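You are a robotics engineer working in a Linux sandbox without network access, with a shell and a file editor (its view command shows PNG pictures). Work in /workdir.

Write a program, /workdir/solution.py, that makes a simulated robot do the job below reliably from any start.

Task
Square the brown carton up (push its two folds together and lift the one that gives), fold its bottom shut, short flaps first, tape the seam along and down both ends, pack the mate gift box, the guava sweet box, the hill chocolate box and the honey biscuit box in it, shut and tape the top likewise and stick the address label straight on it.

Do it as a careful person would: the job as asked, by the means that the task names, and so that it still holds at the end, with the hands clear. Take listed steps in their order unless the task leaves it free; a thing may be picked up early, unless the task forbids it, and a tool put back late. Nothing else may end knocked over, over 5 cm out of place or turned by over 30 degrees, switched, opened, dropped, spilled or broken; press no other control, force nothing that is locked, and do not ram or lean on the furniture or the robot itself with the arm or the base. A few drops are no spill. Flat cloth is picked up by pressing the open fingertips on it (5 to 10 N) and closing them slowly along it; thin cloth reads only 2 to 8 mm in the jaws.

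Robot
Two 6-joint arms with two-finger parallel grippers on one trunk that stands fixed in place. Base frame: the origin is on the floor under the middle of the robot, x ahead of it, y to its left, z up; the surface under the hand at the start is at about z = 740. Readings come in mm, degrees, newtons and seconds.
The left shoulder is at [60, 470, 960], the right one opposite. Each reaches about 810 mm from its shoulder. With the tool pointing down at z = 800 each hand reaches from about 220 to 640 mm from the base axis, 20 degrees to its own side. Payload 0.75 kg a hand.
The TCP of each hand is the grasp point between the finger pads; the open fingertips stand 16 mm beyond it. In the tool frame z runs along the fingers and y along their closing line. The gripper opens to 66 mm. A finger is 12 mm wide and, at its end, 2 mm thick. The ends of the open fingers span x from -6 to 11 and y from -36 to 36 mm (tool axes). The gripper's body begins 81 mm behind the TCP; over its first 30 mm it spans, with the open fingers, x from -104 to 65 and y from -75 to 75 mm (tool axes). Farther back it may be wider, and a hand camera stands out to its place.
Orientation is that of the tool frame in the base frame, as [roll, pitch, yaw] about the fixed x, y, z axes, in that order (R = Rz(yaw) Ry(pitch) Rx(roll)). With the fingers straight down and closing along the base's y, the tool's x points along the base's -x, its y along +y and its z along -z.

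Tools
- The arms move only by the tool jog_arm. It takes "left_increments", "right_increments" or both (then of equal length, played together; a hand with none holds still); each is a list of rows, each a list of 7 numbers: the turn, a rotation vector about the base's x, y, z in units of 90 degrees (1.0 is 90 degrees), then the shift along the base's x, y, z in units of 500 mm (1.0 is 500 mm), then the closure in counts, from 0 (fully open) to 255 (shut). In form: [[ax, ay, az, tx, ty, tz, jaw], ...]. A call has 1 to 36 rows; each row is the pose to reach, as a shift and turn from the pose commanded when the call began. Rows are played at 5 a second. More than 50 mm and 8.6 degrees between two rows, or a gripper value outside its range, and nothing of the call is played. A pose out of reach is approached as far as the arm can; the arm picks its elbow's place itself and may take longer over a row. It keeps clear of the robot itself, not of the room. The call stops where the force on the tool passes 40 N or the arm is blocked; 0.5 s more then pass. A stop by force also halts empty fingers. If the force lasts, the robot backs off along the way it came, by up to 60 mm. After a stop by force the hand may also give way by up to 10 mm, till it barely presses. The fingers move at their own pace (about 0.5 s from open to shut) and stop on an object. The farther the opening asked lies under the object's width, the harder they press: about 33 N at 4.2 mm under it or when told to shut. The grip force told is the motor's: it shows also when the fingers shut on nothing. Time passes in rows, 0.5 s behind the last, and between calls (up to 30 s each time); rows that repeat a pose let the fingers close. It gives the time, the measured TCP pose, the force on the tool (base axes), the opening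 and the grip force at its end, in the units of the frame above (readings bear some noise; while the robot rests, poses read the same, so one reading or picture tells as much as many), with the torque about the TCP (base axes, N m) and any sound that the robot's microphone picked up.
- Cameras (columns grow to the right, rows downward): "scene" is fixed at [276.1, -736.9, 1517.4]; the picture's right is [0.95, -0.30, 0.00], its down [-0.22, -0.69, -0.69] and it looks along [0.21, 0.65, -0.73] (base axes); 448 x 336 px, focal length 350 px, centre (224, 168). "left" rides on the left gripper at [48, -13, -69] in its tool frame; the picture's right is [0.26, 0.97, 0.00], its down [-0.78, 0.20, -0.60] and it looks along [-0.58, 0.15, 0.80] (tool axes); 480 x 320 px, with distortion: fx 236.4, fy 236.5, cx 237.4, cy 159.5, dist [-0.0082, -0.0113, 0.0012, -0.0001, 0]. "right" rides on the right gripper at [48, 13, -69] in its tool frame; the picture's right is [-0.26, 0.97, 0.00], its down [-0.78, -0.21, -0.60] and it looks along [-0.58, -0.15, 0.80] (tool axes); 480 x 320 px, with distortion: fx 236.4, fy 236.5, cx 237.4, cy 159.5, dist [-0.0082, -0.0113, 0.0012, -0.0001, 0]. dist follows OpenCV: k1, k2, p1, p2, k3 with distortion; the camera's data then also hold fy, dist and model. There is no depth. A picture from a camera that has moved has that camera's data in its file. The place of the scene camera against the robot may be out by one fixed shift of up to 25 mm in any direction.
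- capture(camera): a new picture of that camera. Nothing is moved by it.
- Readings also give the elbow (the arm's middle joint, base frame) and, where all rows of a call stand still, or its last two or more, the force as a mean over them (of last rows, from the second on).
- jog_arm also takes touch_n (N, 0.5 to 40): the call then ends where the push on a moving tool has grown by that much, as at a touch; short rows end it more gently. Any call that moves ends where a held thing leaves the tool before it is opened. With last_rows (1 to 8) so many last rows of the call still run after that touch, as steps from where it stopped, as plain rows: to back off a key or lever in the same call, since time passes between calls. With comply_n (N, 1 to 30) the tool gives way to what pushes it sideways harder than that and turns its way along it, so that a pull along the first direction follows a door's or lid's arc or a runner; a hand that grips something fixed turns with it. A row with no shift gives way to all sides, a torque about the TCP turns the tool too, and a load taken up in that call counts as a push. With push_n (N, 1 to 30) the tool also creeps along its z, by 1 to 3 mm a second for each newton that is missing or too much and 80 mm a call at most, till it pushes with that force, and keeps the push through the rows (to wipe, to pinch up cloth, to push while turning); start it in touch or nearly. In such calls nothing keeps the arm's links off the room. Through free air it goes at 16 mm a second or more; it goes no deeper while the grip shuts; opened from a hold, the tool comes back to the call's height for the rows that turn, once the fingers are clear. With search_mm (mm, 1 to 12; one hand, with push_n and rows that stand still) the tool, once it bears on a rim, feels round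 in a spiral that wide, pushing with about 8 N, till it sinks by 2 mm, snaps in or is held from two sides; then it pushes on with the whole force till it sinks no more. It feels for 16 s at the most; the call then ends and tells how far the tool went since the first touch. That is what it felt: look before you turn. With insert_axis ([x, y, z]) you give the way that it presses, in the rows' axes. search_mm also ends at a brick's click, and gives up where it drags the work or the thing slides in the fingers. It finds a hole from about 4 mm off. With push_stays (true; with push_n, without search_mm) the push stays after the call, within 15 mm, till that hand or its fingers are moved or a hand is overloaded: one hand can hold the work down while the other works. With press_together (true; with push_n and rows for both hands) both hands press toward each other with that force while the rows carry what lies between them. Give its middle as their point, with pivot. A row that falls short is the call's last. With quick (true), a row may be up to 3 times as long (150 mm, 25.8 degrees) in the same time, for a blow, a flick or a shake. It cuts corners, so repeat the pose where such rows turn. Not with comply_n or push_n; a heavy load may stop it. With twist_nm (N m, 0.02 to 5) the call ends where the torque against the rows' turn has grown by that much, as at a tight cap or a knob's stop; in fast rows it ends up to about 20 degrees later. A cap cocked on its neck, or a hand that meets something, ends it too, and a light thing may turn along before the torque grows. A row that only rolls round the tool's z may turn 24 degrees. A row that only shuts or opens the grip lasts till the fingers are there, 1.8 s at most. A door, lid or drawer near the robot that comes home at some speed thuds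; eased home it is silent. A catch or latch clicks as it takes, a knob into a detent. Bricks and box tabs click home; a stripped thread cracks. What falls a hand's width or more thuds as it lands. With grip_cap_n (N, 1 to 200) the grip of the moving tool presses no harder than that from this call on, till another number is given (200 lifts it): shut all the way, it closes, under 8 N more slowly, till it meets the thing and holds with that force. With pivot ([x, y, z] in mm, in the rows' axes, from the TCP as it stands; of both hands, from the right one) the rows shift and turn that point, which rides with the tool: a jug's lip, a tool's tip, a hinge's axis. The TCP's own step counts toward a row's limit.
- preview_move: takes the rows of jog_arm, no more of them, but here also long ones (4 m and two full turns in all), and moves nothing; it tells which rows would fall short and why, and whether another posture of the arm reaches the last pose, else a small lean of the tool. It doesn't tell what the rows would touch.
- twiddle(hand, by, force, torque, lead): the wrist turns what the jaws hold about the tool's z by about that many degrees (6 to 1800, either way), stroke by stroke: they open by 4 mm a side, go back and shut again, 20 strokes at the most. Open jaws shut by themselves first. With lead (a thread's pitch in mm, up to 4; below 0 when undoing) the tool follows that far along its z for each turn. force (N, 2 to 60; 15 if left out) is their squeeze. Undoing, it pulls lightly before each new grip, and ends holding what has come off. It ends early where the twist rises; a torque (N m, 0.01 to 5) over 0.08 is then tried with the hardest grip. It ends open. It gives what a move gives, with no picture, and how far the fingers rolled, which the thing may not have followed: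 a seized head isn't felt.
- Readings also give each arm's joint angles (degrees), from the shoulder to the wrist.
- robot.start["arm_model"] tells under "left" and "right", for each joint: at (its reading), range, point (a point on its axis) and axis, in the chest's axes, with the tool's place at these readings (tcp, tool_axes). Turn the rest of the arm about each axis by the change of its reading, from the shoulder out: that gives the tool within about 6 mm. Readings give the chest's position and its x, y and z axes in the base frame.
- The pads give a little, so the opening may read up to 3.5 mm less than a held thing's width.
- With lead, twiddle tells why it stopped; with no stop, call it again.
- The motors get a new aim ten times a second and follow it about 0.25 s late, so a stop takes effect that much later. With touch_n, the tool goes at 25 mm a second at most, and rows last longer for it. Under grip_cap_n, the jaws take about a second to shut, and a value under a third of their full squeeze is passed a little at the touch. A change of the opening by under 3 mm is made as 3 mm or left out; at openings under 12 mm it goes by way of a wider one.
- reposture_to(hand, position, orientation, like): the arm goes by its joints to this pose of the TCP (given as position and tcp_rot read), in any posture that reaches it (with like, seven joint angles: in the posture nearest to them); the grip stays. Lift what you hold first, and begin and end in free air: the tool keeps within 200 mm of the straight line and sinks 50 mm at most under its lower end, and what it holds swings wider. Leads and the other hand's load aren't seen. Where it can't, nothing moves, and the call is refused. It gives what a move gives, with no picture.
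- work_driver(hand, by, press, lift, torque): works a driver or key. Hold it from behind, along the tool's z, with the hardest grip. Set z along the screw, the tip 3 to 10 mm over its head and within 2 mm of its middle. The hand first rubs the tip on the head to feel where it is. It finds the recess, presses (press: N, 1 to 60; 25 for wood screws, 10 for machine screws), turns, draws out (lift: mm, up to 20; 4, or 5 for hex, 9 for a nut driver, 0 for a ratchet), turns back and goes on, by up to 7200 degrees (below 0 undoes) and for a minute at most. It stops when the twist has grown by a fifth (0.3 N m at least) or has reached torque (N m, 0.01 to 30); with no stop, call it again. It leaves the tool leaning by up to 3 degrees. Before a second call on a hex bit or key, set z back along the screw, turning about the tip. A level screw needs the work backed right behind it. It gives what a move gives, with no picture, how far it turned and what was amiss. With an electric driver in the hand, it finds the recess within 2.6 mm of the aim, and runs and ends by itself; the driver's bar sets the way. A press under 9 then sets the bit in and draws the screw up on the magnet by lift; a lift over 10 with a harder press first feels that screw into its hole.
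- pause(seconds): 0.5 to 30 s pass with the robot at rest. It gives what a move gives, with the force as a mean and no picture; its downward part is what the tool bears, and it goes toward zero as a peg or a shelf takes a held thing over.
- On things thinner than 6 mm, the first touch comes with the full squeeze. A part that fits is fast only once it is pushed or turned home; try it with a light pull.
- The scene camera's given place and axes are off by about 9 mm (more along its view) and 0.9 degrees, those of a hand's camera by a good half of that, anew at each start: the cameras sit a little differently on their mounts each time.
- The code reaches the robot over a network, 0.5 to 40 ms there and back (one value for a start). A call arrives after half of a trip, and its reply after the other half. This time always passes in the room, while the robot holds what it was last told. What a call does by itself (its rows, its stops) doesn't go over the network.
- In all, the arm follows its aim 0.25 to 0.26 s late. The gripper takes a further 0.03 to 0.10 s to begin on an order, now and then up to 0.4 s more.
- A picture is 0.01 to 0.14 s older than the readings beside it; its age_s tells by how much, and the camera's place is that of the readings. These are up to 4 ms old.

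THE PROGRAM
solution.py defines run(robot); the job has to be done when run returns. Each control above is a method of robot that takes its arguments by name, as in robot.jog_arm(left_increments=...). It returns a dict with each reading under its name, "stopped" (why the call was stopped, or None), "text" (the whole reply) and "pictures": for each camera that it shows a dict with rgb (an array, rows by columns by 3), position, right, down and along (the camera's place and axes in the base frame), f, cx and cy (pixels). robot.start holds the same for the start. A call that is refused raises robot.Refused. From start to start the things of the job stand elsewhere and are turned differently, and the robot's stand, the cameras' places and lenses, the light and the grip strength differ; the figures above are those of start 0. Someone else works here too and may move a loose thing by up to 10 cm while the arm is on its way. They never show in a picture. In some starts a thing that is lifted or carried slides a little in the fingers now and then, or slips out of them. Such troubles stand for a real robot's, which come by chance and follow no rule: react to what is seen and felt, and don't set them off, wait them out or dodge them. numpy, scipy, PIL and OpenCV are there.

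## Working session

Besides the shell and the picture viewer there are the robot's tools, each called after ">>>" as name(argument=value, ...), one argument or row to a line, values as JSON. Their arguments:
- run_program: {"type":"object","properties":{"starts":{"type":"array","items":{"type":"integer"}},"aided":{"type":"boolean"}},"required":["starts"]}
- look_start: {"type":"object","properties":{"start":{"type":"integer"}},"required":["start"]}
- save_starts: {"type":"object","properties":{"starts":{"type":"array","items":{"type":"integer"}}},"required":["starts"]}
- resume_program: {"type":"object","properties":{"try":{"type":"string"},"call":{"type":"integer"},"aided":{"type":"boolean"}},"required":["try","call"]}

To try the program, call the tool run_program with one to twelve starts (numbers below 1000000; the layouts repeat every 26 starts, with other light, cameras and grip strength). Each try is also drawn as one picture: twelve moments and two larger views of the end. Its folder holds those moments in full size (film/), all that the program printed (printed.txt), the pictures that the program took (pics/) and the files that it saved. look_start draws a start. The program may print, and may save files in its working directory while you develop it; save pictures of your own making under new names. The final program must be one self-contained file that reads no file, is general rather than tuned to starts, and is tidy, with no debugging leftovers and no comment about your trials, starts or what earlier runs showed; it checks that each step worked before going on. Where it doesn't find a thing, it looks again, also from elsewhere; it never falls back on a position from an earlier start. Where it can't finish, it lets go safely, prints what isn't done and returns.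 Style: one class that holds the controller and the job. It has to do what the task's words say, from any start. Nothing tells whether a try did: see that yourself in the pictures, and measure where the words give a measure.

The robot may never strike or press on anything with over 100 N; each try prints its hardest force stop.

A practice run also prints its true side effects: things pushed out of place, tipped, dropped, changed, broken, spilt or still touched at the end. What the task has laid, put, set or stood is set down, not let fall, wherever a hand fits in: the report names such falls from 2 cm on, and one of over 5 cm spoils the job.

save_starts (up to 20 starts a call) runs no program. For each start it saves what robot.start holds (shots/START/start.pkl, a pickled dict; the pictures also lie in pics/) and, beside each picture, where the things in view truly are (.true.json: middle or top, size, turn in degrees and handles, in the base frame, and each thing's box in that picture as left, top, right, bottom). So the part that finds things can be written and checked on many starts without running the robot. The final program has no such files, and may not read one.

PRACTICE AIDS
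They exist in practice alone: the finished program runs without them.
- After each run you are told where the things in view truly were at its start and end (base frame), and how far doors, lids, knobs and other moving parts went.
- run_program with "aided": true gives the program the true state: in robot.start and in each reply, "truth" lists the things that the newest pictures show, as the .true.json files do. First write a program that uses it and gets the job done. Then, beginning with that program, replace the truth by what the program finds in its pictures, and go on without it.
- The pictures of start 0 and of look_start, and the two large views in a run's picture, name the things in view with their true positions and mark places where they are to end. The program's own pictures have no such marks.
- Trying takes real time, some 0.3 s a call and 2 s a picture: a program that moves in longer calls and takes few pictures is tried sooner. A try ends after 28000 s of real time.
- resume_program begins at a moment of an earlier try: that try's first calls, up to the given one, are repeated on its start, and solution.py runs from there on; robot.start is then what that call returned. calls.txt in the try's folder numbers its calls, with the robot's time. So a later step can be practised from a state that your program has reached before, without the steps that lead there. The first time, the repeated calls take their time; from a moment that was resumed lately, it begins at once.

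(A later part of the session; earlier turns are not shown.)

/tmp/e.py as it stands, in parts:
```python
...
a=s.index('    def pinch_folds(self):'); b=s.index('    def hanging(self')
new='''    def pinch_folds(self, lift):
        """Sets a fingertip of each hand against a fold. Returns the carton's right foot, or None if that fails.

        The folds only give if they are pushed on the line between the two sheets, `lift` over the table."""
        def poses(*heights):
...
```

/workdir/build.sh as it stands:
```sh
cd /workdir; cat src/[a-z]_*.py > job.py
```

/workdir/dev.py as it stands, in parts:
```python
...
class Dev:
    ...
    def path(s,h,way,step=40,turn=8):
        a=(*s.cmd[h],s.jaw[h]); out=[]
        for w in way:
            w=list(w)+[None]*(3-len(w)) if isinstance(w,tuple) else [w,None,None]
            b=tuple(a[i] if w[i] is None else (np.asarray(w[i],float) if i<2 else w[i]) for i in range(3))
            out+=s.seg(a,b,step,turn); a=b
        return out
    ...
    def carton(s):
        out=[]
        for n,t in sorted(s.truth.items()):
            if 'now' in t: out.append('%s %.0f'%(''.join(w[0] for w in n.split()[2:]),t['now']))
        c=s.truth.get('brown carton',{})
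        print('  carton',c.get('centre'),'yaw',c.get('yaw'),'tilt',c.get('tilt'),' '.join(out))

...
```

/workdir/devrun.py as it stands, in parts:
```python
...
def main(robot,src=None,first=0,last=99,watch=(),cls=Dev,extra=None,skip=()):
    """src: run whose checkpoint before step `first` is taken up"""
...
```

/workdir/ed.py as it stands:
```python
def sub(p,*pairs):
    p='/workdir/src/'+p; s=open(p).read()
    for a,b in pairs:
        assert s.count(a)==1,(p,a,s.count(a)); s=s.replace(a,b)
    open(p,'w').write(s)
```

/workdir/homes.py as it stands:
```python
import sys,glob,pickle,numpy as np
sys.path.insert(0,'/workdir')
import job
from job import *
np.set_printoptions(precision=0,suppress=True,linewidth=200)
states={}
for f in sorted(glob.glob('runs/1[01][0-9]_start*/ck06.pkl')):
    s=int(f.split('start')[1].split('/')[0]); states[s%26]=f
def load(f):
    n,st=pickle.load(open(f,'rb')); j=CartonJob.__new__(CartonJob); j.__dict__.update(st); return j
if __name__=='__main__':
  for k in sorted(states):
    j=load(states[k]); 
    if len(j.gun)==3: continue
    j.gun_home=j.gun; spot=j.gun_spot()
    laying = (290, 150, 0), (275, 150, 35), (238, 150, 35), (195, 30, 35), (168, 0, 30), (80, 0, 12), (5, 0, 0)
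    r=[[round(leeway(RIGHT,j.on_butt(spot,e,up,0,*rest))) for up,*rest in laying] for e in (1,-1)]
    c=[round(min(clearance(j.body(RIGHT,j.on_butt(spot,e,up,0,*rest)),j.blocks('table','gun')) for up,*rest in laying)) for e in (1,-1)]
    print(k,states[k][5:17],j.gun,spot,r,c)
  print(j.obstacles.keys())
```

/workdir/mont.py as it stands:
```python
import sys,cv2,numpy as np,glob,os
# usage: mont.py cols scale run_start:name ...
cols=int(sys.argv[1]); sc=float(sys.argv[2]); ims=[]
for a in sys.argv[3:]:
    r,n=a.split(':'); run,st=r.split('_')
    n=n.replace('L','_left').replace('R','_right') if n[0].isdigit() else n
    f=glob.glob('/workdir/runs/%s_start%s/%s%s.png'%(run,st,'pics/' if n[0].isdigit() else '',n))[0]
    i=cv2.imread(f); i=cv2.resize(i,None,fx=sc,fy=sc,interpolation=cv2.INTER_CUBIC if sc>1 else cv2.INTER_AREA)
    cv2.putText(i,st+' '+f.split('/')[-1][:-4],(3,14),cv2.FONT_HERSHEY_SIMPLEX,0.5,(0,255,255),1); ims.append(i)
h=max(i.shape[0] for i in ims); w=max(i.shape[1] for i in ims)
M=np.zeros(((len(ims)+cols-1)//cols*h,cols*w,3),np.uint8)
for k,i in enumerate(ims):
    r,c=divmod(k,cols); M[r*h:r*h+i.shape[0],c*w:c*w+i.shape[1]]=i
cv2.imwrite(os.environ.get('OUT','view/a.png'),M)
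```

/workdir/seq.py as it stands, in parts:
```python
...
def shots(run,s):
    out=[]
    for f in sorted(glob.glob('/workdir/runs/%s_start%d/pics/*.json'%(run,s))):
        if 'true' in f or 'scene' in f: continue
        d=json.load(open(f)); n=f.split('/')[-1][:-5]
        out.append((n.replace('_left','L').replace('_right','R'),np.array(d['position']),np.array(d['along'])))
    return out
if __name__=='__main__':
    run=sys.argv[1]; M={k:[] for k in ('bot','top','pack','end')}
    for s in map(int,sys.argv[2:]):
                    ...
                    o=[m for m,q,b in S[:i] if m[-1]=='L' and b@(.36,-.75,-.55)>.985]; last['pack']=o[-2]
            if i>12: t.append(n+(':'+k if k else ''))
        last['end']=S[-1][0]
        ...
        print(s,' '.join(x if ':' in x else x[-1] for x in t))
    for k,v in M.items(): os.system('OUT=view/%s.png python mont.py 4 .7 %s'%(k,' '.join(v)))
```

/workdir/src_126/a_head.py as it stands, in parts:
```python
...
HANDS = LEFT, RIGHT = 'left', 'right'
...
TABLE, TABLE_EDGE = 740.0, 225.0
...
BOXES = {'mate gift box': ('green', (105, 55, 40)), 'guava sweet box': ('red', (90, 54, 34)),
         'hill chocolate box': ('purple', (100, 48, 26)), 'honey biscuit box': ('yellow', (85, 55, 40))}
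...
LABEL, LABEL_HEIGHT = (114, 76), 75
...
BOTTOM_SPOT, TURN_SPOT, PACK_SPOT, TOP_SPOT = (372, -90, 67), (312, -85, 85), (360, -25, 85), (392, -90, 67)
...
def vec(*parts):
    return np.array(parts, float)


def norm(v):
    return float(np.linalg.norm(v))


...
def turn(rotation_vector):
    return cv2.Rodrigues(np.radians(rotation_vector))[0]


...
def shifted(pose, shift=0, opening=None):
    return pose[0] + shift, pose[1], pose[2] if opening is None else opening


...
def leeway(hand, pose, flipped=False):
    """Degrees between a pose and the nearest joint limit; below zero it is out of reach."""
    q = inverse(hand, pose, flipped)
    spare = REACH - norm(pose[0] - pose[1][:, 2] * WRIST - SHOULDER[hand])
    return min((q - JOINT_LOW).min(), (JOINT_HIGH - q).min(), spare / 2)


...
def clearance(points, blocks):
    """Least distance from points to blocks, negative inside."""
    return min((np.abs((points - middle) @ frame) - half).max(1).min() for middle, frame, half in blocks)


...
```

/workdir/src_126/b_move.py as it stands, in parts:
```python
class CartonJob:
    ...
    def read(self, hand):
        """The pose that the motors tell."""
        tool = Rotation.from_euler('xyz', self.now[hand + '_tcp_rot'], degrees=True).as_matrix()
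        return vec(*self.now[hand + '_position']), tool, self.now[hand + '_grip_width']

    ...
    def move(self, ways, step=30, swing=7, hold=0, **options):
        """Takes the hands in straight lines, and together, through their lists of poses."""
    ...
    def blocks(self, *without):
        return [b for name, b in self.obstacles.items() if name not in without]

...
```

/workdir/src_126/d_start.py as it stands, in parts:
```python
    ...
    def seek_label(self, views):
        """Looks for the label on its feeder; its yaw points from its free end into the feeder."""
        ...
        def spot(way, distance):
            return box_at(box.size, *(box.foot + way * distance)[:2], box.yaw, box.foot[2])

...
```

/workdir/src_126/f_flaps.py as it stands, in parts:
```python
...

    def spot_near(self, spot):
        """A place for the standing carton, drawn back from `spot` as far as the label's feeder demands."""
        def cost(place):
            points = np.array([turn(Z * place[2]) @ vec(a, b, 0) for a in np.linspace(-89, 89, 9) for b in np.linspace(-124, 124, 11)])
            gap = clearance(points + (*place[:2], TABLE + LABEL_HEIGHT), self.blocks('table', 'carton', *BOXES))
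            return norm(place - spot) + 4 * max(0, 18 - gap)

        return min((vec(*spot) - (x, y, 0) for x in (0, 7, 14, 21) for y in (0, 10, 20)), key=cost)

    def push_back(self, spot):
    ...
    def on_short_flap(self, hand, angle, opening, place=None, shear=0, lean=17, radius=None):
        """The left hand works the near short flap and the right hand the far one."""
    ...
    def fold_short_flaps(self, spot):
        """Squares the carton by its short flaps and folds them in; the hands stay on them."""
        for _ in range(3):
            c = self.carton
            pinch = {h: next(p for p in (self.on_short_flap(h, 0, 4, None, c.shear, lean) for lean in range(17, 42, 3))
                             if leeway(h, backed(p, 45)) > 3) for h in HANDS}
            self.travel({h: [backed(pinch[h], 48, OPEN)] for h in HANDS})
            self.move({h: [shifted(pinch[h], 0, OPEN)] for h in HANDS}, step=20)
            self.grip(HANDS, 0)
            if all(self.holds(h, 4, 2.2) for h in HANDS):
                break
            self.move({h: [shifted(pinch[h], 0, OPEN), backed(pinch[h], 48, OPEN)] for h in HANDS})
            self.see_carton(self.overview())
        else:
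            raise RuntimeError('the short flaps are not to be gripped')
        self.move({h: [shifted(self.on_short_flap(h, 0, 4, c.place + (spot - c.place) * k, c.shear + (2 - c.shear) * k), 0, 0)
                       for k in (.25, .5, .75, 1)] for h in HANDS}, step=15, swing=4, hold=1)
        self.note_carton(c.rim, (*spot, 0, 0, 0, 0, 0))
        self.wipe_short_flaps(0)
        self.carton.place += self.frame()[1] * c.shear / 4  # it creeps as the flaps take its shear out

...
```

```bash
cd /workdir && python - <<'E'
s=open('seq.py').read()
s=s.replace("('bot','top','pack','end')","('bot','top','pack','end','fbot','ftop')")
s=s.replace("            if i>12:","            elif n[-1]=='R' and i>12 and a@(.05,.94,-.34)>.98: k='fbot' if p[2]>1015 else 'ftop'; last[k]=n\n            if i>12:")
s=s.replace("    for k,v in M.items(): os.system('OUT=view/%s.png python mont.py 4 .7 %s'%(k,' '.join(v)))",
"""    for k,v in M.items(): os.system('OUT=view/%s.png python mont.py 4 .7 %s'%(k,' '.join(v)))
    os.system('OUT=view/all.png python mont.py 6 .62 '+' '.join(x for s in sys.argv[2:8] for k in ('bot','fbot','pack','top','ftop','end') for x in [v for v in M[k] if v.startswith('%s_%s:'%(run,s))] or ['%s_%s:000L'%(run,s)]))
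    if sys.argv[8:]: os.system('OUT=view/all2.png python mont.py 6 .62 '+' '.join(x for s in sys.argv[8:] for k in ('bot','fbot','pack','top','ftop','end') for x in [v for v in M[k] if v.startswith('%s_%s:'%(run,s))] or ['%s_%s:000L'%(run,s)]))""")
open('seq.py','w').write(s)
E
python seq.py 126 95 96 97 98; sed -n '375,412p' runs/126_start97/calls.txt | cut -c1-200
```

```text
95 L L L R L R L R L R L R R 134L:s 145L:s 160L:bot L R 172R:fbot L R L L L L L R L R R 303L:S 313L:S 327L:top L R 338R:ftop L R L R
96 L L L R L R L R L R L R L R R 145L:s 156L:s 159L:s 175L:bot L R 188R:fbot L R L L L L L R L R R 316L:S 326L:S 340L:top L R 352R:ftop L R L R
97 L L L L L L L L L L L R L R L L R L R L R L R L R R 207L:s 218L:s 221L:s 238L:bot L R 250R:fbot L R L L L L L L L R L R R 384L:S 393L:S 396L:S 400L:S L R R 441L:S 451L:S 454L:S 468L:top L R 479R:ftop L R L R
98 L L R L R L R L R L R L R R R 144L:s 155L:s 169L:bot L R 181R:fbot L R L L L L L L L R L R R 317L:S 326L:S 340L:top L R 352R:ftop L R L R
375 589.3 s jog_arm
376 591.5 s jog_arm
377 592.4 s jog_arm
378 593.7 s jog_arm
379 597.3 s jog_arm
380 597.3 s capture
381 597.4 s capture
382 598.5 s jog_arm
383 602.1 s jog_arm
384 602.1 s capture
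385 603.7 s jog_arm
386 604.4 s jog_arm
387 605.5 s jog_arm
388 607.0 s jog_arm
389 609.3 s jog_arm
390 610.0 s jog_arm
391 617.9 s jog_arm
392 619.2 s jog_arm
393 619.2 s capture
394 622.1 s jog_arm
395 624.1 s jog_arm
396 625.4 s jog_arm
397 626.3 s jog_arm
398 628.2 s jog_arm
399 629.5 s jog_arm
400 634.9 s jog_arm
401 640.0 s jog_arm
402 640.0 s capture
403 641.9 s jog_arm
404 643.8 s jog_arm
405 643.8 s capture
406 646.9 s jog_arm
407 648.2 s jog_arm
408 653.1 s jog_arm
409 654.3 s jog_arm
410 655.2 s jog_arm
411 656.1 s jog_arm
412 657.0 s jog_arm
```

View /workdir/view/all.png

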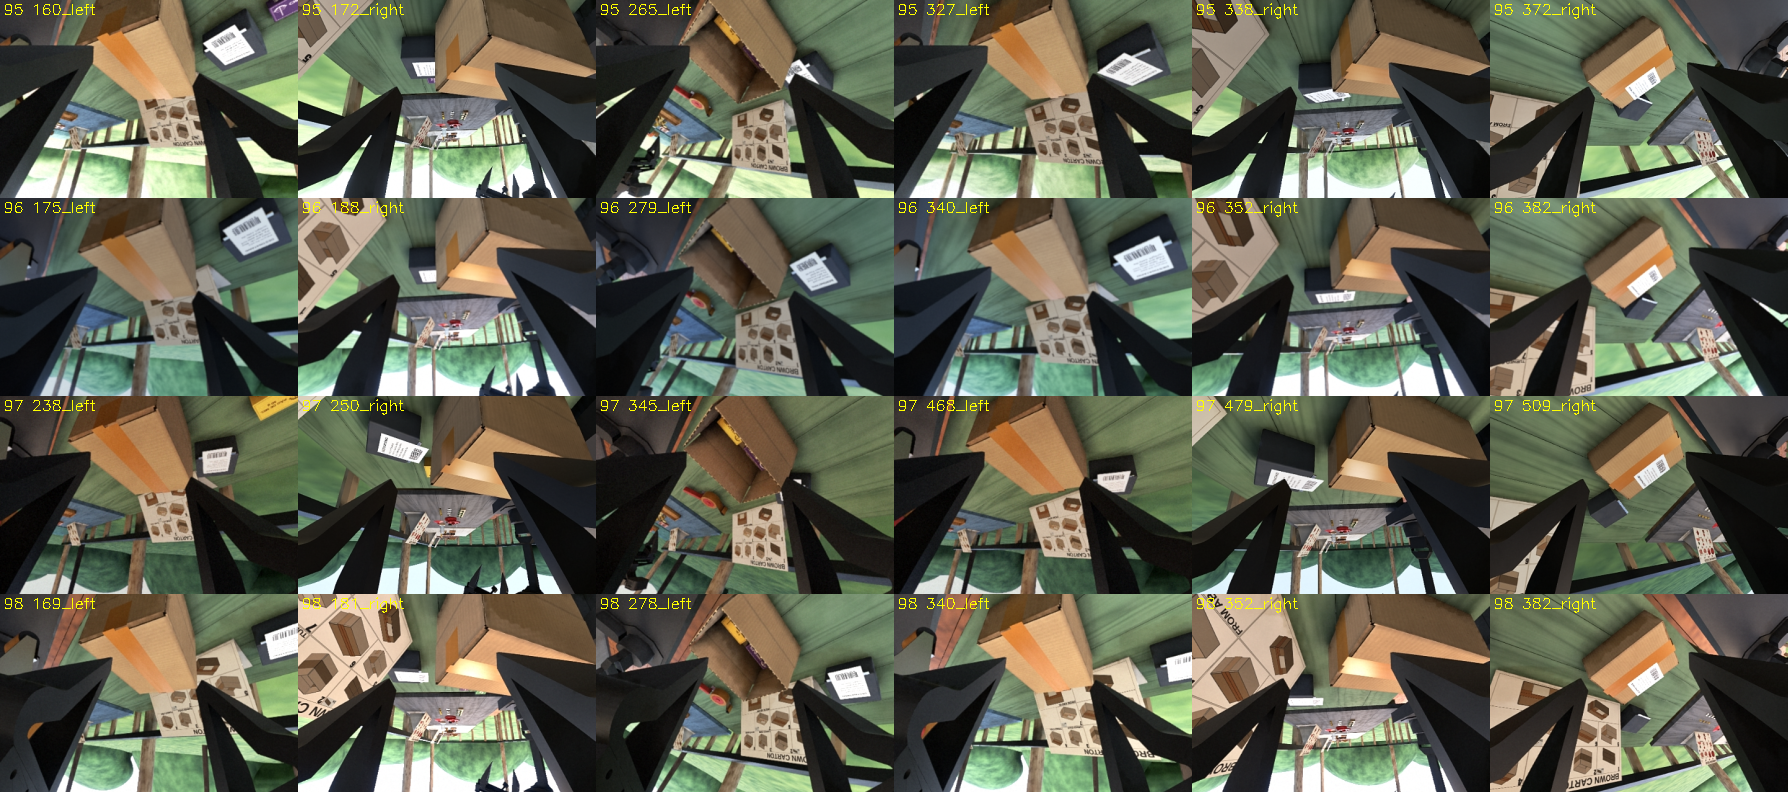

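```bash
cd /workdir && python - <<'E'
from seq import shots
print([n for n,p,a in shots('126',97) if int(n[:-1])>375])
print([n for n,p,a in shots('126',95) if int(n[:-1])>155])
E
OUT=view/x.png python mont.py 4 .95 126_97:384L 126_97:393L 126_97:396L 126_97:400L 126_97:441L 126_97:451L 126_97:250R 126_97:479R 126_95:160L 126_95:207L 126_95:265L 126_95:338R
```

```text
['384L', '393L', '396L', '400L', '427L', '428R', '432R', '441L', '451L', '454L', '468L', '476L', '477R', '479R', '482L', '495R', '508L', '509R']
['160L', '169L', '170R', '172R', '207L', '208R', '211L', '225L', '238L', '251L', '265L', '266R', '290L', '291R', '293R', '303L', '313L', '327L', '335L', '336R', '338R', '342L', '357R', '371L', '372R']
```

View /workdir/view/x.png

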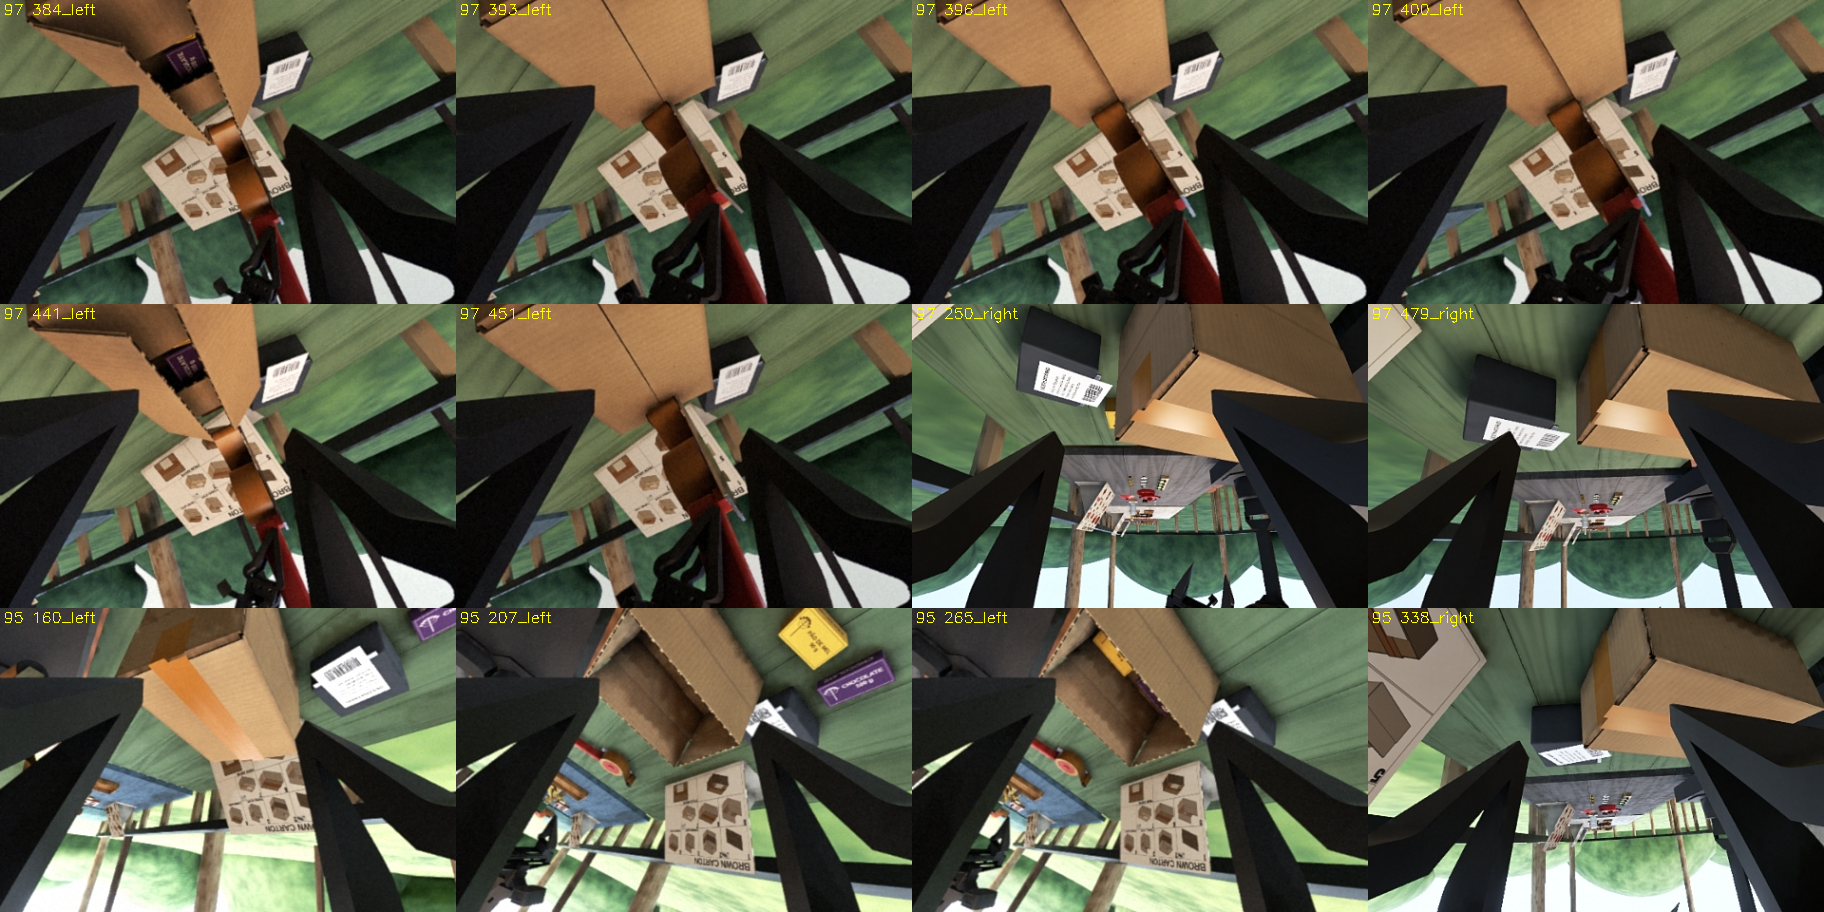

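```bash
cd /workdir && OUT=view/x.png python mont.py 4 .95 126_95:169L 126_95:170R 126_95:172R 126_95:207L 126_95:208R 126_95:290L 126_95:303L 126_95:342L; ls runs/126_start95/film; sed -n '165,200p' runs/126_start95/calls.txt | tr '\n' ';'; for r in runs/1[01]*_start{17,43,69,18,44,70}; do [ -f $r/log.txt ] && echo $r && grep -n "seek_label" $r/log.txt | cut -c1-220; done 2>/dev/null
```

```text
00_0s.png
01_29s.png
02_54s.png
03_81s.png
04_107s.png
05_137s.png
06_180s.png
07_228s.png
08_284s.png
09_355s.png
10_440s.png
11_530s.png
165 267.1 s jog_arm;166 268.2 s jog_arm;167 269.7 s jog_arm;168 271.7 s jog_arm;169 273.1 s jog_arm;170 274.0 s jog_arm;171 275.0 s jog_arm;172 276.5 s jog_arm;173 277.9 s jog_arm;174 279.2 s jog_arm;175 281.0 s jog_arm;176 281.0 s capture;177 281.1 s capture;178 283.6 s jog_arm;179 283.6 s capture;180 284.9 s jog_arm;181 285.6 s jog_arm;182 286.7 s jog_arm;183 288.2 s jog_arm;184 291.9 s jog_arm;185 293.6 s jog_arm;186 294.3 s jog_arm;187 295.0 s jog_arm;188 297.2 s jog_arm;189 298.1 s jog_arm;190 300.4 s jog_arm;191 302.6 s jog_arm;192 302.6 s capture;193 303.8 s jog_arm;194 304.9 s jog_arm;195 306.4 s jog_arm;196 309.9 s jog_arm;197 311.6 s jog_arm;198 312.4 s jog_arm;199 313.1 s jog_arm;200 315.2 s jog_arm;runs/101_start43
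23:   fit survey:721>study:747>seek_label:790 [540.  32.   0.] -> [537.6  30.9   0.3] sd [0.6 0.4 0.7] agree 0.61
623:   fit stick_label:1735>take_label:1707>search:832>seek_label:790 [552.  24.  18.] -> [552.1  25.   19. ] sd [1.1 0.9 1.4] agree 1.00
641:   fit stick_label:1735>take_label:1707>search:832>seek_label:790 [516. -12. -12.] -> [513.   -9.3  -6.4] sd [1.2 1.  1.6] agree 0.62
runs/106_start69
23:   fit survey:734>study:760>seek_label:809 [540.  32.   0.] -> [538.8  33.7   0.4] sd [0.5 0.5 0.7] agree 0.62
640:   fit stick_label:1829>take_label:1796>search:851>seek_label:809 [540.  32.   0.] -> [539.3  32.3   0.6] sd [1.  0.9 1.3] agree 1.00
runs/101_start44
23:   fit survey:721>study:747>seek_label:790 [536.  84.   0.] -> [536.1  83.4   0.7] sd [0.7 0.5 0.8] agree 0.75
641:   fit stick_label:1735>take_label:1707>search:832>seek_label:790 [536.  84.   0.] -> [535.5  83.1   0.2] sd [1.  0.9 1.3] agree 1.00
runs/106_start70
23:   fit survey:734>study:760>seek_label:809 [536.  84.   0.] -> [536.1  85.5   0.7] sd [0.6 0.5 0.8] agree 0.72
660:   fit stick_label:1829>take_label:1796>search:851>seek_label:809 [536.  84.   0.] -> [535.3  84.7   0.2] sd [1.  0.8 1.2] agree 0.98
```

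View /workdir/view/x.png

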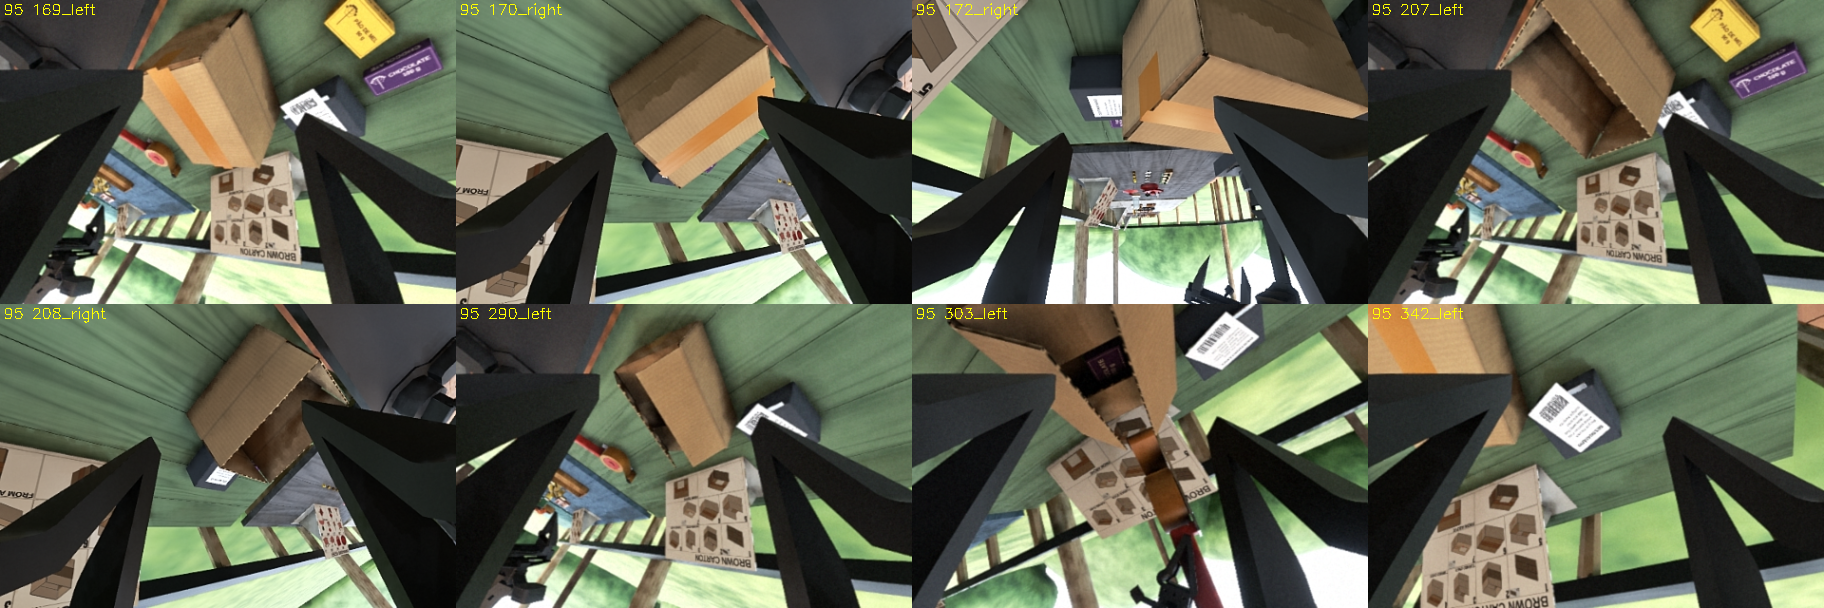

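```bash
cd /workdir && python - <<'E'
import cv2,numpy as np
ims=[]
for n in (169,207,265,290):
    i=cv2.imread('runs/126_start95/pics/%03d_left.png'%n)[60:160,270:400]
    i=cv2.resize(i,None,fx=3.4,fy=3.4,interpolation=cv2.INTER_CUBIC); cv2.putText(i,str(n),(3,14),0,.5,(0,255,255)); ims.append(i)
cv2.imwrite('view/x.png',np.hstack(ims))
E
grep -n "label feeder\|address label" runs/106_start69/log.txt | head -3; sed -n '/step 7/,/step 9/p' runs/106_start69/log.txt | grep -A1 "carry\|turn_over" | cut -c1-250 | grep -v '^--' | tail -n 30
```

```text
#165 t271 turn_over:1736>carry:1714 rows 3 | l tips [377.7  -0.1 886.7] lag [-35.4 -23.6   3.2] F [ 5.4 15.1 -3.1] w 66.0 q [ 38  45 102 118  71 -62] | r tips [ 358.2 -179.6  884.7] lag [-13.6  17.2   1.5] F [ -3.5 -18.   -1.4] w 65.3 q [ 15  33 133 
      T front [334.0, -1.0, 869.0] -93.0 90 back wall [324.0, -175.0, 864.0]   bbf 90 btf 1 bw 92 fbf 90 ftf 1 lbf 90 ltf 1 lw 88 rbf 90 
#166 t272 turn_over:1736>carry:1714 rows 3 | l tips [376.9   0.3 916.8] lag [-35.1 -23.8   3. ] F [ 8.2 14.6 -4.5] w 66.0 q [ 38  40 102 117  69 -68] | r tips [ 355.7 -178.4  913.5] lag [-11.4  15.9   3.3] F [  2.6 -17.2  -6.5] w 65.3 q [ 15  27 134 
      T front [336.0, -1.0, 891.0] -7.0 89 back wall [326.0, -174.0, 887.0]   bbf 90 btf 1 bw 92 fbf 90 ftf 1 lbf 90 ltf 1 lw 88 rbf 90 
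#167 t274 turn_over:1736>carry:1714 rows 5 | l tips [375.1   0.9 927.2] lag [-33.4 -24.2   2.2] F [ 7.1 11.9 -2.9] w 66.0 q [  38   38  103  116   69 -103] | r tips [ 356.2 -178.6  921.4] lag [-11.9  16.    5.2] F [  3.7 -16.5  -7.8] w 65.3 q [  15  
      T front [355.0, -3.0, 880.0] -5.0 88 back wall [349.0, -177.0, 881.0]   bbf 90 btf 1 bw 92 fbf 90 ftf 1 lbf 90 ltf 1 lw 88 rbf 90 
#168 t276 turn_over:1736>carry:1714 rows 7 | l tips [333.8   4.3 887.4] lag [-27.3 -18.6   9.1] F [ 6.6 11.2 -6.4] w 66.0 q [  41   38  111  120   67 -155] | r tips [ 318.7 -175.6  889.3] lag [-11.8  13.5   3.6] F [  1.7 -15.6   1.7] w 65.3 q [  19  
      T front [351.0, -6.0, 836.0] -5.0 84 back wall [343.0, -179.0, 856.0]   bbf 90 btf 1 bw 92 fbf 90 ftf 1 lbf 90 ltf 1 lw 88 rbf 90 
#169 t277 turn_over:1736>carry:1714 rows 4 | l tips [333.3   3.9 843.4] lag [-25.9 -18.7   7.5] F [-0.3 18.3  4.3] w 66.0 q [  42   43  109  120   65 -158] | r tips [ 317.4 -175.4  844.7] lag [-9.8 13.4  1.3] F [ -4.5 -19.3   6. ] w 65.3 q [  19   34
      T front [351.0, -7.0, 792.0] -5.0 84 back wall [342.0, -179.0, 812.0]   bbf 90 btf 1 bw 92 fbf 90 ftf 1 lbf 90 ltf 1 lw 88 rbf 90 
#170 t278 turn_over:1736>carry:1714 rows 2 | l tips [337.1   0.7 840.4] lag [-28.6 -16.1  -6.4] F [ 0.1 18.   0.7] w 66.0 q [  42   39  109  113   53 -152] | r tips [ 319.7 -179.3  823.7] lag [-10.6  17.2   4.5] F [  1.9 -15.6  -5.7] w 65.6 q [  20  
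      T front [354.0, -4.0, 795.0] -5.0 91 back wall [345.0, -177.0, 792.0]   bbf 90 btf 1 bw 92 fbf 90 ftf 1 lbf 90 ltf 1 lw 88 rbf 90 
#171 t279 turn_over:1736>carry:1714 rows 2 | l tips [332.2   4.9 824. ] lag [-23.8 -20.4  13. ] F [ 0.6 14.1 -5. ] w 66.0 q [  44   36  108  102   42 -140] | r tips [ 317.6 -176.5  826.9] lag [-7.7 15.   5.3] F [ -2.7 -14.2  -4.3] w 65.6 q [  24   21
      T front [354.0, -2.0, 792.0] -5.0 90 back wall [345.0, -175.0, 793.0]   bbf 90 btf 1 bw 92 fbf 90 ftf 1 lbf 90 ltf 1 lw 88 rbf 90 
#172 t280 turn_over:1736>carry:1714 rows 5 | l tips [330.2  65.4 822. ] lag [-17.2 -18.4  12.1] F [ 5.9  8.4 -6.1] w 66.0 q [  38   31  118  100   46 -146] | r tips [ 319.5 -115.9  828.9] lag [-11.4  17.5   6.6] F [ -5.2 -19.    3.2] w 65.6 q [  35  
      T front [360.0, 57.0, 792.0] -5.0 88 back wall [350.0, -116.0, 799.0]   bbf 90 btf 1 bw 92 fbf 90 ftf 1 lbf 90 ltf 1 lw 88 rbf 90 
#173 t282 turn_over:1736>carry:1717 rows 4 | l tips [333.   84.7 821.5] lag [1.5 0.2 2.4] F [ 3.7 -3.3 -5.3] w 66.0 q [  35   30  120   99   48 -147] | r tips [ 312.3 -131.6  822.5] lag [ 3.3 -0.8  1.5] F [ 3.6  3.5 -3.1] w 65.6 q [  33   23  136  11
      T front [360.0, 59.0, 792.0] -5.0 90 back wall [351.0, -115.0, 792.0]   bbf 90 btf 1 bw 92 fbf 90 ftf 1 lbf 90 ltf 1 lw 88 rbf 90 
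#174 t283 turn_over:1738 rows 4 | l tips [339.4 138.1 897.2] lag [-0.   0.9  2.7] F [ 4.8 -3.1 -2.9] w 66.0 q [  28   14  124   79   49 -128] | r tips [ 310.1 -186.   898.8] lag [ 0.8 -0.5  1.2] F [ 4.2  2.6 -3.2] w 65.6 q [  24    2  140   89   45 -
      T front [360.0, 59.0, 792.0] -5.0 90 back wall [351.0, -115.0, 792.0]   bbf 90 btf 1 bw 92 fbf 90 ftf 1 lbf 90 ltf 1 lw 88 rtf 1 
#175 t285 turn_over:1740>overview:1033>travel:532 rows 6 | l tips [ 327.9  187.9 1113.7] lag [-1.4  0.7  4. ] F [ 0.3  0.7 -3.6] w 66.0 q [ 33  -2  84  25  86 -29] | r tips [ 327.6 -334.8 1111.4] lag [0.  0.2 0.3] F [-1.5  0.6 -3.9] w 65.6 q [  8 -10
      T front [360.0, 59.0, 792.0] -5.0 90 back wall [351.0, -115.0, 792.0]   btf 1 bw 92 fbf 90 ftf 1 lbf 90 ltf 1 lw 88 rtf 1 rw 88 
#176 look left turn_over:1740>overview:1034>look:564 front [360.0, 59.0, 792.0] -5.0 90 back wall [351.0, -115.0, 792.0]   btf 1 bw 92 fbf 90 ftf 1 lbf 90 ltf 1 lw 88 rtf 1 rw 88
#177 look right turn_over:1740>overview:1034>look:564 front [360.0, 59.0, 792.0] -5.0 90 back wall [351.0, -115.0, 792.0]   btf 1 bw 92 fbf 90 ftf 1 lbf 90 ltf 1 lw 88 rtf 1 rw 88
   fit turn_over:1740>overview:1035>see_boxes:799>seek_box:785 [443.6 167.  740.    9.4   0.    0. ] -> [443.5 167.2 740.    9.2   0.    0. ] sd [0.9 0.6 1.4 1.1 0.1 0.1] agree 1.00
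   fit turn_over:1740>overview:1035>see_boxes:799>seek_box:785 [555. 180. 740.  90.   0.   0.] -> [552.5 184.2 739.6  88.6   0.    0. ] sd [1.2 0.9 1.5 1.4 0.1 0.1] agree 0.81
   fit turn_over:1740>overview:1035>see_boxes:799>seek_box:785 [315. 165. 740.  90.   0.   0.] -> [315. 165. 740.  90.   0.   0.] sd [20.  20.   1.5 10.   0.1  0.1] agree 0.00
   fit turn_over:1740>overview:1035>see_boxes:799>seek_box:785 [345. 300. 740.  90.   0.   0.] -> [345. 300. 740.  90.   0.   0.] sd [20.  20.   1.5 10.   0.1  0.1] agree 0.00
   fit turn_over:1740>see_carton:1274>find_card:1047 [347. -25.  85.   0.   0.   0.   0.   0.] -> [352.7 -26.8  85.    3.5   0.    0.7   1.1   1.7] sd [1.  0.5 0.4 0.6 8.  1.  2.7 1.1] agree 0.81
== step 8 pack the boxes: call 177, sim 285, wall 892
```

View /workdir/view/x.png

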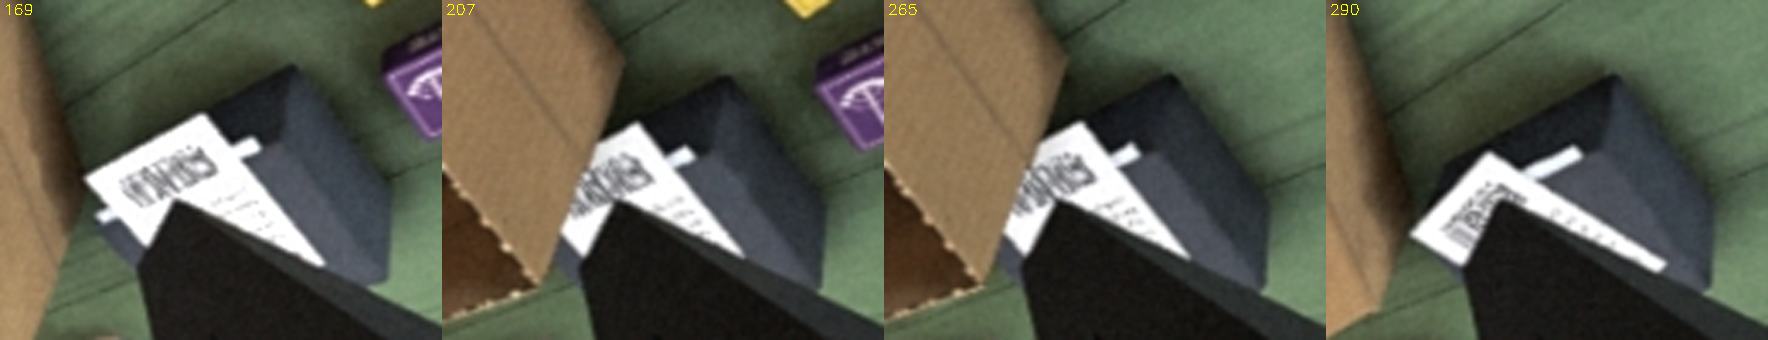

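```bash
cd /workdir && cat > labsweep.py <<'E'
from homes import *
import re
for f in sorted(glob.glob('runs/1[01]*_start*/log.txt')):
    t=re.findall(r'(study|take_label).*seek_label.*-> \[(.*?)\]',open(f).read())
    if len(t)>1 and t[0][0]=='study':
        a,b=[vec(*x[1].split()) for x in t[:2]]
        if norm(a-b)>7: print(f,int(f.split('start')[1].split('/')[0])%26,a,b,len(t))
def gap(j,place):
    points = np.array([turn(Z * place[2]) @ vec(a, b, 0) for a in np.linspace(-89, 89, 9) for b in np.linspace(-124, 124, 11)])
    return clearance(points + (*place[:2], TABLE + LABEL_HEIGHT), j.blocks('table', 'carton', *BOXES))
for k in sorted(states):
    try: j=load(states[k].replace('ck06','ck09'))
    except Exception: print(k,'none'); continue
    c=j.carton; spot=j.spot_near(TOP_SPOT); out=[]
    for share in (.5,.5,.5),(.2,.8,.2),(0,1,0),(-.25,1,0):
        via=c.place+(spot-c.place)*share
        way=np.vstack([np.linspace(c.place,via,5)[1:],np.linspace(via,spot,5)[1:]])
        out.append('%4.0f/%3.0f'%(min(gap(j,p) for p in way),min(leeway(h,j.on_short_flap(h,0,4,p,0)) for p in way for h in HANDS)))
    print(k,j.label,c.place,j.spot_near(PACK_SPOT),spot,'%.0f %.0f |'%(gap(j,c.place),gap(j,spot)),*out)
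E
python labsweep.py
```

```text
runs/101_start43/log.txt 17 [538.  31.   0.] [552.  25.  19.] 3
runs/104_start32/log.txt 6 [538.  31.   0.] [552.  27.  18.] 2
runs/105_start32/log.txt 6 [539.  31.   0.] [552.  25.  18.] 2
0 [589.  82.   0.] [373. -28.  85.] [360. -25.  85.] [392. -90.  67.] 27 55 |   20/ 11   23/ 11   27/ 11   28/ 12
1 [604.  22. -13.] [374. -25.  85.] [360. -25.  85.] [392. -90.  67.] 36 31 |   14/ 10   20/ 10   22/ 11   22/ 11
2 [617. -39.  15.] [365. -27.  84.] [360. -25.  85.] [392. -90.  67.] 45 21 |   21/ 13   21/ 14   21/ 14   21/ 15
3 [623. -42.   2.] [364. -28.  84.] [360. -25.  85.] [392. -90.  67.] 44 25 |   25/ 14   25/ 14   25/ 15   25/ 16
4 [567.  38. -13.] [365. -27.  85.] [353. -25.  85.] [392. -90.  67.] 10 30 |   -3/ 13    3/ 14    8/ 14   10/ 15
5 [656. 103.  29.] [368. -26.  84.] [360. -25.  85.] [392. -90.  67.] 47 55 |   48/ 12   48/ 13   47/ 13   41/ 14
6 [539.  31.   0.] [353. -25.  85.] [339. -25.  85.] [ 392. -100.   67.] -3 18 |   -4/ 17   -4/ 18   -3/ 16   -1/ 17
7 [574.  83.   4.] [374. -30.  85.] [360. -25.  85.] [392. -90.  67.] 14 55 |   10/ 11   13/ 11   15/ 11   16/ 11
8 [608. -53.  29.] [368. -31.  84.] [360. -25.  85.] [ 378. -100.   67.] 41 20 |   16/ 15   17/ 15   20/ 14   20/ 14
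9 [556. 114.   5.] [364. -28.  84.] [360. -25.  85.] [392. -90.  67.] 23 55 |   25/ 14   29/ 15   32/ 15   34/ 16
10 [572.  75.  19.] [371. -27.  85.] [360. -25.  85.] [392. -90.  67.] 17 52 |   15/ 11   20/ 12   22/ 12   23/ 12
11 [592. 129.   0.] [370. -28.  84.] [360. -25.  85.] [392. -90.  67.] 43 55 |   47/ 12   49/ 13   49/ 13   43/ 14
12 [651. 169.   3.] [363. -23.  83.] [360. -25.  85.] [392. -90.  67.] 41 55 |   42/ 14   42/ 15   41/ 16   34/ 16
13 [612. 121.  14.] [363. -29.  84.] [360. -25.  85.] [392. -90.  67.] 42 55 |   43/ 15   43/ 16   42/ 16   35/ 17
14 [625. 102.  15.] [366. -26.  84.] [360. -25.  85.] [392. -90.  67.] 45 55 |   46/ 13   45/ 14   45/ 14   39/ 15
15 [636.  76.  -5.] [368. -25.  83.] [360. -25.  85.] [392. -90.  67.] 46 55 |   47/ 13   46/ 14   46/ 15   40/ 15
16 [493. 186.   0.] [373. -25.  85.] [360. -25.  85.] [392. -90.  67.] 54 55 |   53/  9   53/ 10   53/ 10   49/ 10
17 [539.  34.   0.] [353. -27.  85.] [339. -25.  85.] [ 392. -100.   67.] -3 21 |   -4/ 17   -4/ 18   -2/ 15   -0/ 17
18 [536.  85.   1.] [364. -49.  85.] [353. -45.  85.] [392. -90.  67.] 7 52 |    6/ 19    6/ 19    7/ 18    9/ 19
19 [595. -29. -30.] [375. -26.  84.] [360. -25.  85.] [371. -90.  67.] 22 16 |    9/ 11    9/ 11    9/ 11    9/ 10
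20 [633. 130.  -9.] [370. -30.  84.] [360. -25.  85.] [392. -90.  67.] 50 55 |   50/ 13   50/ 13   50/ 13   45/ 14
21 [630.  47.   0.] [365. -23.  84.] [360. -25.  85.] [392. -90.  67.] 44 55 |   43/ 13   44/ 14   44/ 15   37/ 15
22 [552.  64. -28.] [351. -39.  85.] [339. -35.  85.] [392. -90.  67.] 14 52 |    2/ 21    6/ 21    9/ 20   11/ 22
23 [618. 126. -15.] [364. -24.  84.] [360. -25.  85.] [392. -90.  67.] 44 55 |   45/ 13   44/ 14   44/ 14   37/ 15
24 [621. 128.  -1.] [368. -30.  85.] [360. -25.  85.] [392. -90.  67.] 49 55 |   49/ 13   49/ 13   49/ 13   43/ 14
25 [545. 142.  14.] [369. -27.  83.] [360. -25.  85.] [392. -90.  67.] 29 55 |   36/ 13   38/ 14   38/ 15   38/ 15
```

```bash
cd /workdir && grep -ln "def spot_near" src/* && PYTHONPATH=. python - <<'E'
from ed import sub
sub('f_flaps.py',
('''    def spot_near(self, spot):
        """A place for the standing carton, drawn back from `spot` as far as the label's feeder demands."""
        def cost(place):
            points = np.array([turn(Z * place[2]) @ vec(a, b, 0) for a in np.linspace(-89, 89, 9) for b in np.linspace(-124, 124, 11)])
            gap = clearance(points + (*place[:2], TABLE + LABEL_HEIGHT), self.blocks('table', 'carton', *BOXES))
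            return norm(place - spot) + 4 * max(0, 18 - gap)

        return min((vec(*spot) - (x, y, 0) for x in (0, 7, 14, 21) for y in (0, 10, 20)), key=cost)
''','''    def carton_gap(self, place):
        """How far the carton that stands at a place is from what else stands there, such as the label on its feeder."""
        points = np.array([turn(Z * place[2]) @ vec(a, b, 0) for a in np.linspace(-89, 89, 9) for b in np.linspace(-124, 124, 11)])
        return clearance(points + (*place[:2], TABLE + LABEL_HEIGHT), self.blocks('table', 'carton', *BOXES))

    def spot_near(self, spot):
        """A place for the standing carton, drawn back from `spot` as far as the label's feeder demands."""
        return min((vec(*spot) - (x, y, 0) for x in (0, 7, 14, 21, 28) for y in (0, 10, 20)),
                   key=lambda place: norm(place - spot) + 4 * max(0, 18 - self.carton_gap(place)))

    def way_to(self, spot):
        """Four places by which the carton is slid to a spot: straight, or if it would brush the label, first back and aside."""
        back = self.carton.place - 14 * X
        aside = vec(back[0], spot[1], back[2])
        return max(np.linspace(self.carton.place, spot, 5)[1:], (back, aside, (aside + spot) / 2, spot),
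                   key=lambda way: min(8, *map(self.carton_gap, way)))
'''),
('''        self.move({h: [shifted(self.on_short_flap(h, 0, 4, c.place + (spot - c.place) * k, c.shear + (2 - c.shear) * k), 0, 0)
                       for k in (.25, .5, .75, 1)] for h in HANDS}, step=15, swing=4, hold=1)
''','''        way = list(zip(self.way_to(spot), np.linspace(c.shear, 2, 5)[1:]))
        self.move({h: [shifted(self.on_short_flap(h, 0, 4, *stage), 0, 0) for stage in way] for h in HANDS}, step=15, swing=4, hold=1)
'''))
E
sh build.sh && cat > labsweep2.py <<'E'
from homes import *
for k in sorted(states):
  for ck,S in (('ck04',BOTTOM_SPOT),('ck09',TOP_SPOT)):
    j=load(states[k].replace('ck06',ck))
    c=j.carton; spot=j.spot_near(S); w=j.way_to(spot); straight=isinstance(w,np.ndarray)
    pts=[c.place,*w]; way=np.vstack([np.linspace(a,b,4)[1:] for a,b in zip(pts,pts[1:])])
    if not straight or norm(spot-S)>0: print(k,ck,c.place,j.spot_near(PACK_SPOT),spot,'straight' if straight else 'ROUND','gap %.0f lee %.0f'%(min(map(j.carton_gap,way[1:])),min(leeway(h,j.on_short_flap(h,0,4,p,0)) for p in way for h in HANDS)))
E
python labsweep2.py; cat dev.py | head -20
```

```text
src/f_flaps.py
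4 ck09 [365. -27.  85.] [353. -25.  85.] [392. -90.  67.] ROUND gap 17 lee 11
6 ck09 [353. -25.  85.] [339. -25.  85.] [ 392. -100.   67.] ROUND gap 6 lee 15
8 ck09 [368. -31.  84.] [360. -25.  85.] [ 378. -100.   67.] straight gap 14 lee 13
17 ck09 [353. -27.  85.] [339. -25.  85.] [ 392. -100.   67.] ROUND gap 7 lee 15
19 ck04 [362. -81.  67.] [360. -25.  85.] [365. -90.  67.] straight gap 20 lee 13
19 ck09 [375. -26.  84.] [360. -25.  85.] [364. -90.  67.] straight gap 11 lee 9
import re, glob, os, sys, time, pickle, json
import numpy as np, cv2
from kin import *
np.set_printoptions(precision=1,suppress=True,linewidth=200)
class Dev:
    def __init__(s,robot,src=None):
        s.robot=robot; s.r=robot.start; s.n=0; s.loose=True
        s.truth={}
        if src:
            st=pickle.load(open(glob.glob('/workdir/runs/%03d_start%d/state.pkl'%(src[0],startno()))[0],'rb'))
            s.hist={k:v for k,v in st.items() if k<=src[1]}
            s.n=src[1]; s.cmd,s.jaw,s.r=pickle.loads(st[src[1]])
        else:
            s.hist={}
            s.cmd={h:s.pose(h) for h in SIDE}; s.jaw={h:0 for h in SIDE}
        s.note(robot.start)
    def note(s,r):
        for t in r.get('truth',[]) or []: s.truth[t['name']]=t
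    def save(s):
        s.hist[s.n]=pickle.dumps((s.cmd,s.jaw,{k:v for k,v in s.r.items() if k not in('pictures','truth','text')}))
```

```bash
cd /workdir && PYTHONPATH=. python - <<'E'
from ed import sub
sub('f_flaps.py',('(0, 7, 14, 21, 28)','(0, 7, 14, 21)'),
('''        back = self.carton.place - 14 * X
        aside = vec(back[0], spot[1], back[2])
        return max(np.linspace(self.carton.place, spot, 5)[1:], (back, aside, (aside + spot) / 2, spot),
                   key=lambda way: min(8, *map(self.carton_gap, way)))
''','''        def gap(way):
            return min(8, *(self.carton_gap(place) for a, b in zip(way, way[1:]) for place in np.linspace(a, b, 3)))

        back = self.carton.place - 14 * X
        aside = vec(back[0], spot[1], back[2])
        return max(np.linspace(self.carton.place, spot, 5)[1:], (back, aside, (aside + spot) / 2, spot), key=gap)
'''))
E
sh build.sh && python labsweep2.py; cat > stage_all.py <<'E'
import sys; sys.path.insert(0,"/workdir")
from devrun import *
def run(robot):
    main(robot)
E
cp stage_all.py solution.py
```

```text
4 ck09 [365. -27.  85.] [353. -25.  85.] [392. -90.  67.] ROUND gap 17 lee 11
6 ck09 [353. -25.  85.] [339. -25.  85.] [ 392. -100.   67.] ROUND gap 6 lee 15
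8 ck09 [368. -31.  84.] [360. -25.  85.] [ 378. -100.   67.] straight gap 14 lee 13
17 ck09 [353. -27.  85.] [339. -25.  85.] [ 392. -100.   67.] ROUND gap 7 lee 15
19 ck04 [362. -81.  67.] [360. -25.  85.] [365. -90.  67.] straight gap 20 lee 13
19 ck09 [375. -26.  84.] [360. -25.  85.] [371. -90.  67.] straight gap 8 lee 9
```

```bash
cd /workdir && PYTHONPATH=. python - <<'E'
from ed import sub
sub('f_flaps.py',
('''            return min(8, *(self.carton_gap(place) for a, b in zip(way, way[1:]) for place in np.linspace(a, b, 3)))

        back = self.carton.place - 14 * X
        aside = vec(back[0], spot[1], back[2])
        return max(np.linspace(self.carton.place, spot, 5)[1:], (back, aside, (aside + spot) / 2, spot), key=gap)
''','''            return min(8, *(self.carton_gap(place) for a, b in zip((start, *way), way) for place in ((a + b) / 2, b)))

        start = self.carton.place
        aside = vec(start[0] - 14, spot[1], start[2])
        return max(np.linspace(start, spot, 5)[1:], (start - 14 * X, aside, (aside + spot) / 2, spot), key=gap)
'''))
E
sh build.sh && python labsweep2.py
```

```text
4 ck09 [365. -27.  85.] [353. -25.  85.] [392. -90.  67.] ROUND gap 17 lee 11
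6 ck09 [353. -25.  85.] [339. -25.  85.] [ 392. -100.   67.] ROUND gap 6 lee 15
8 ck09 [368. -31.  84.] [360. -25.  85.] [ 378. -100.   67.] straight gap 14 lee 13
17 ck09 [353. -27.  85.] [339. -25.  85.] [ 392. -100.   67.] ROUND gap 7 lee 15
18 ck09 [364. -49.  85.] [353. -45.  85.] [392. -90.  67.] ROUND gap 16 lee 17
19 ck04 [362. -81.  67.] [360. -25.  85.] [365. -90.  67.] straight gap 20 lee 13
19 ck09 [375. -26.  84.] [360. -25.  85.] [371. -90.  67.] straight gap 8 lee 9
22 ck09 [351. -39.  85.] [339. -35.  85.] [392. -90.  67.] ROUND gap 17 lee 20
```

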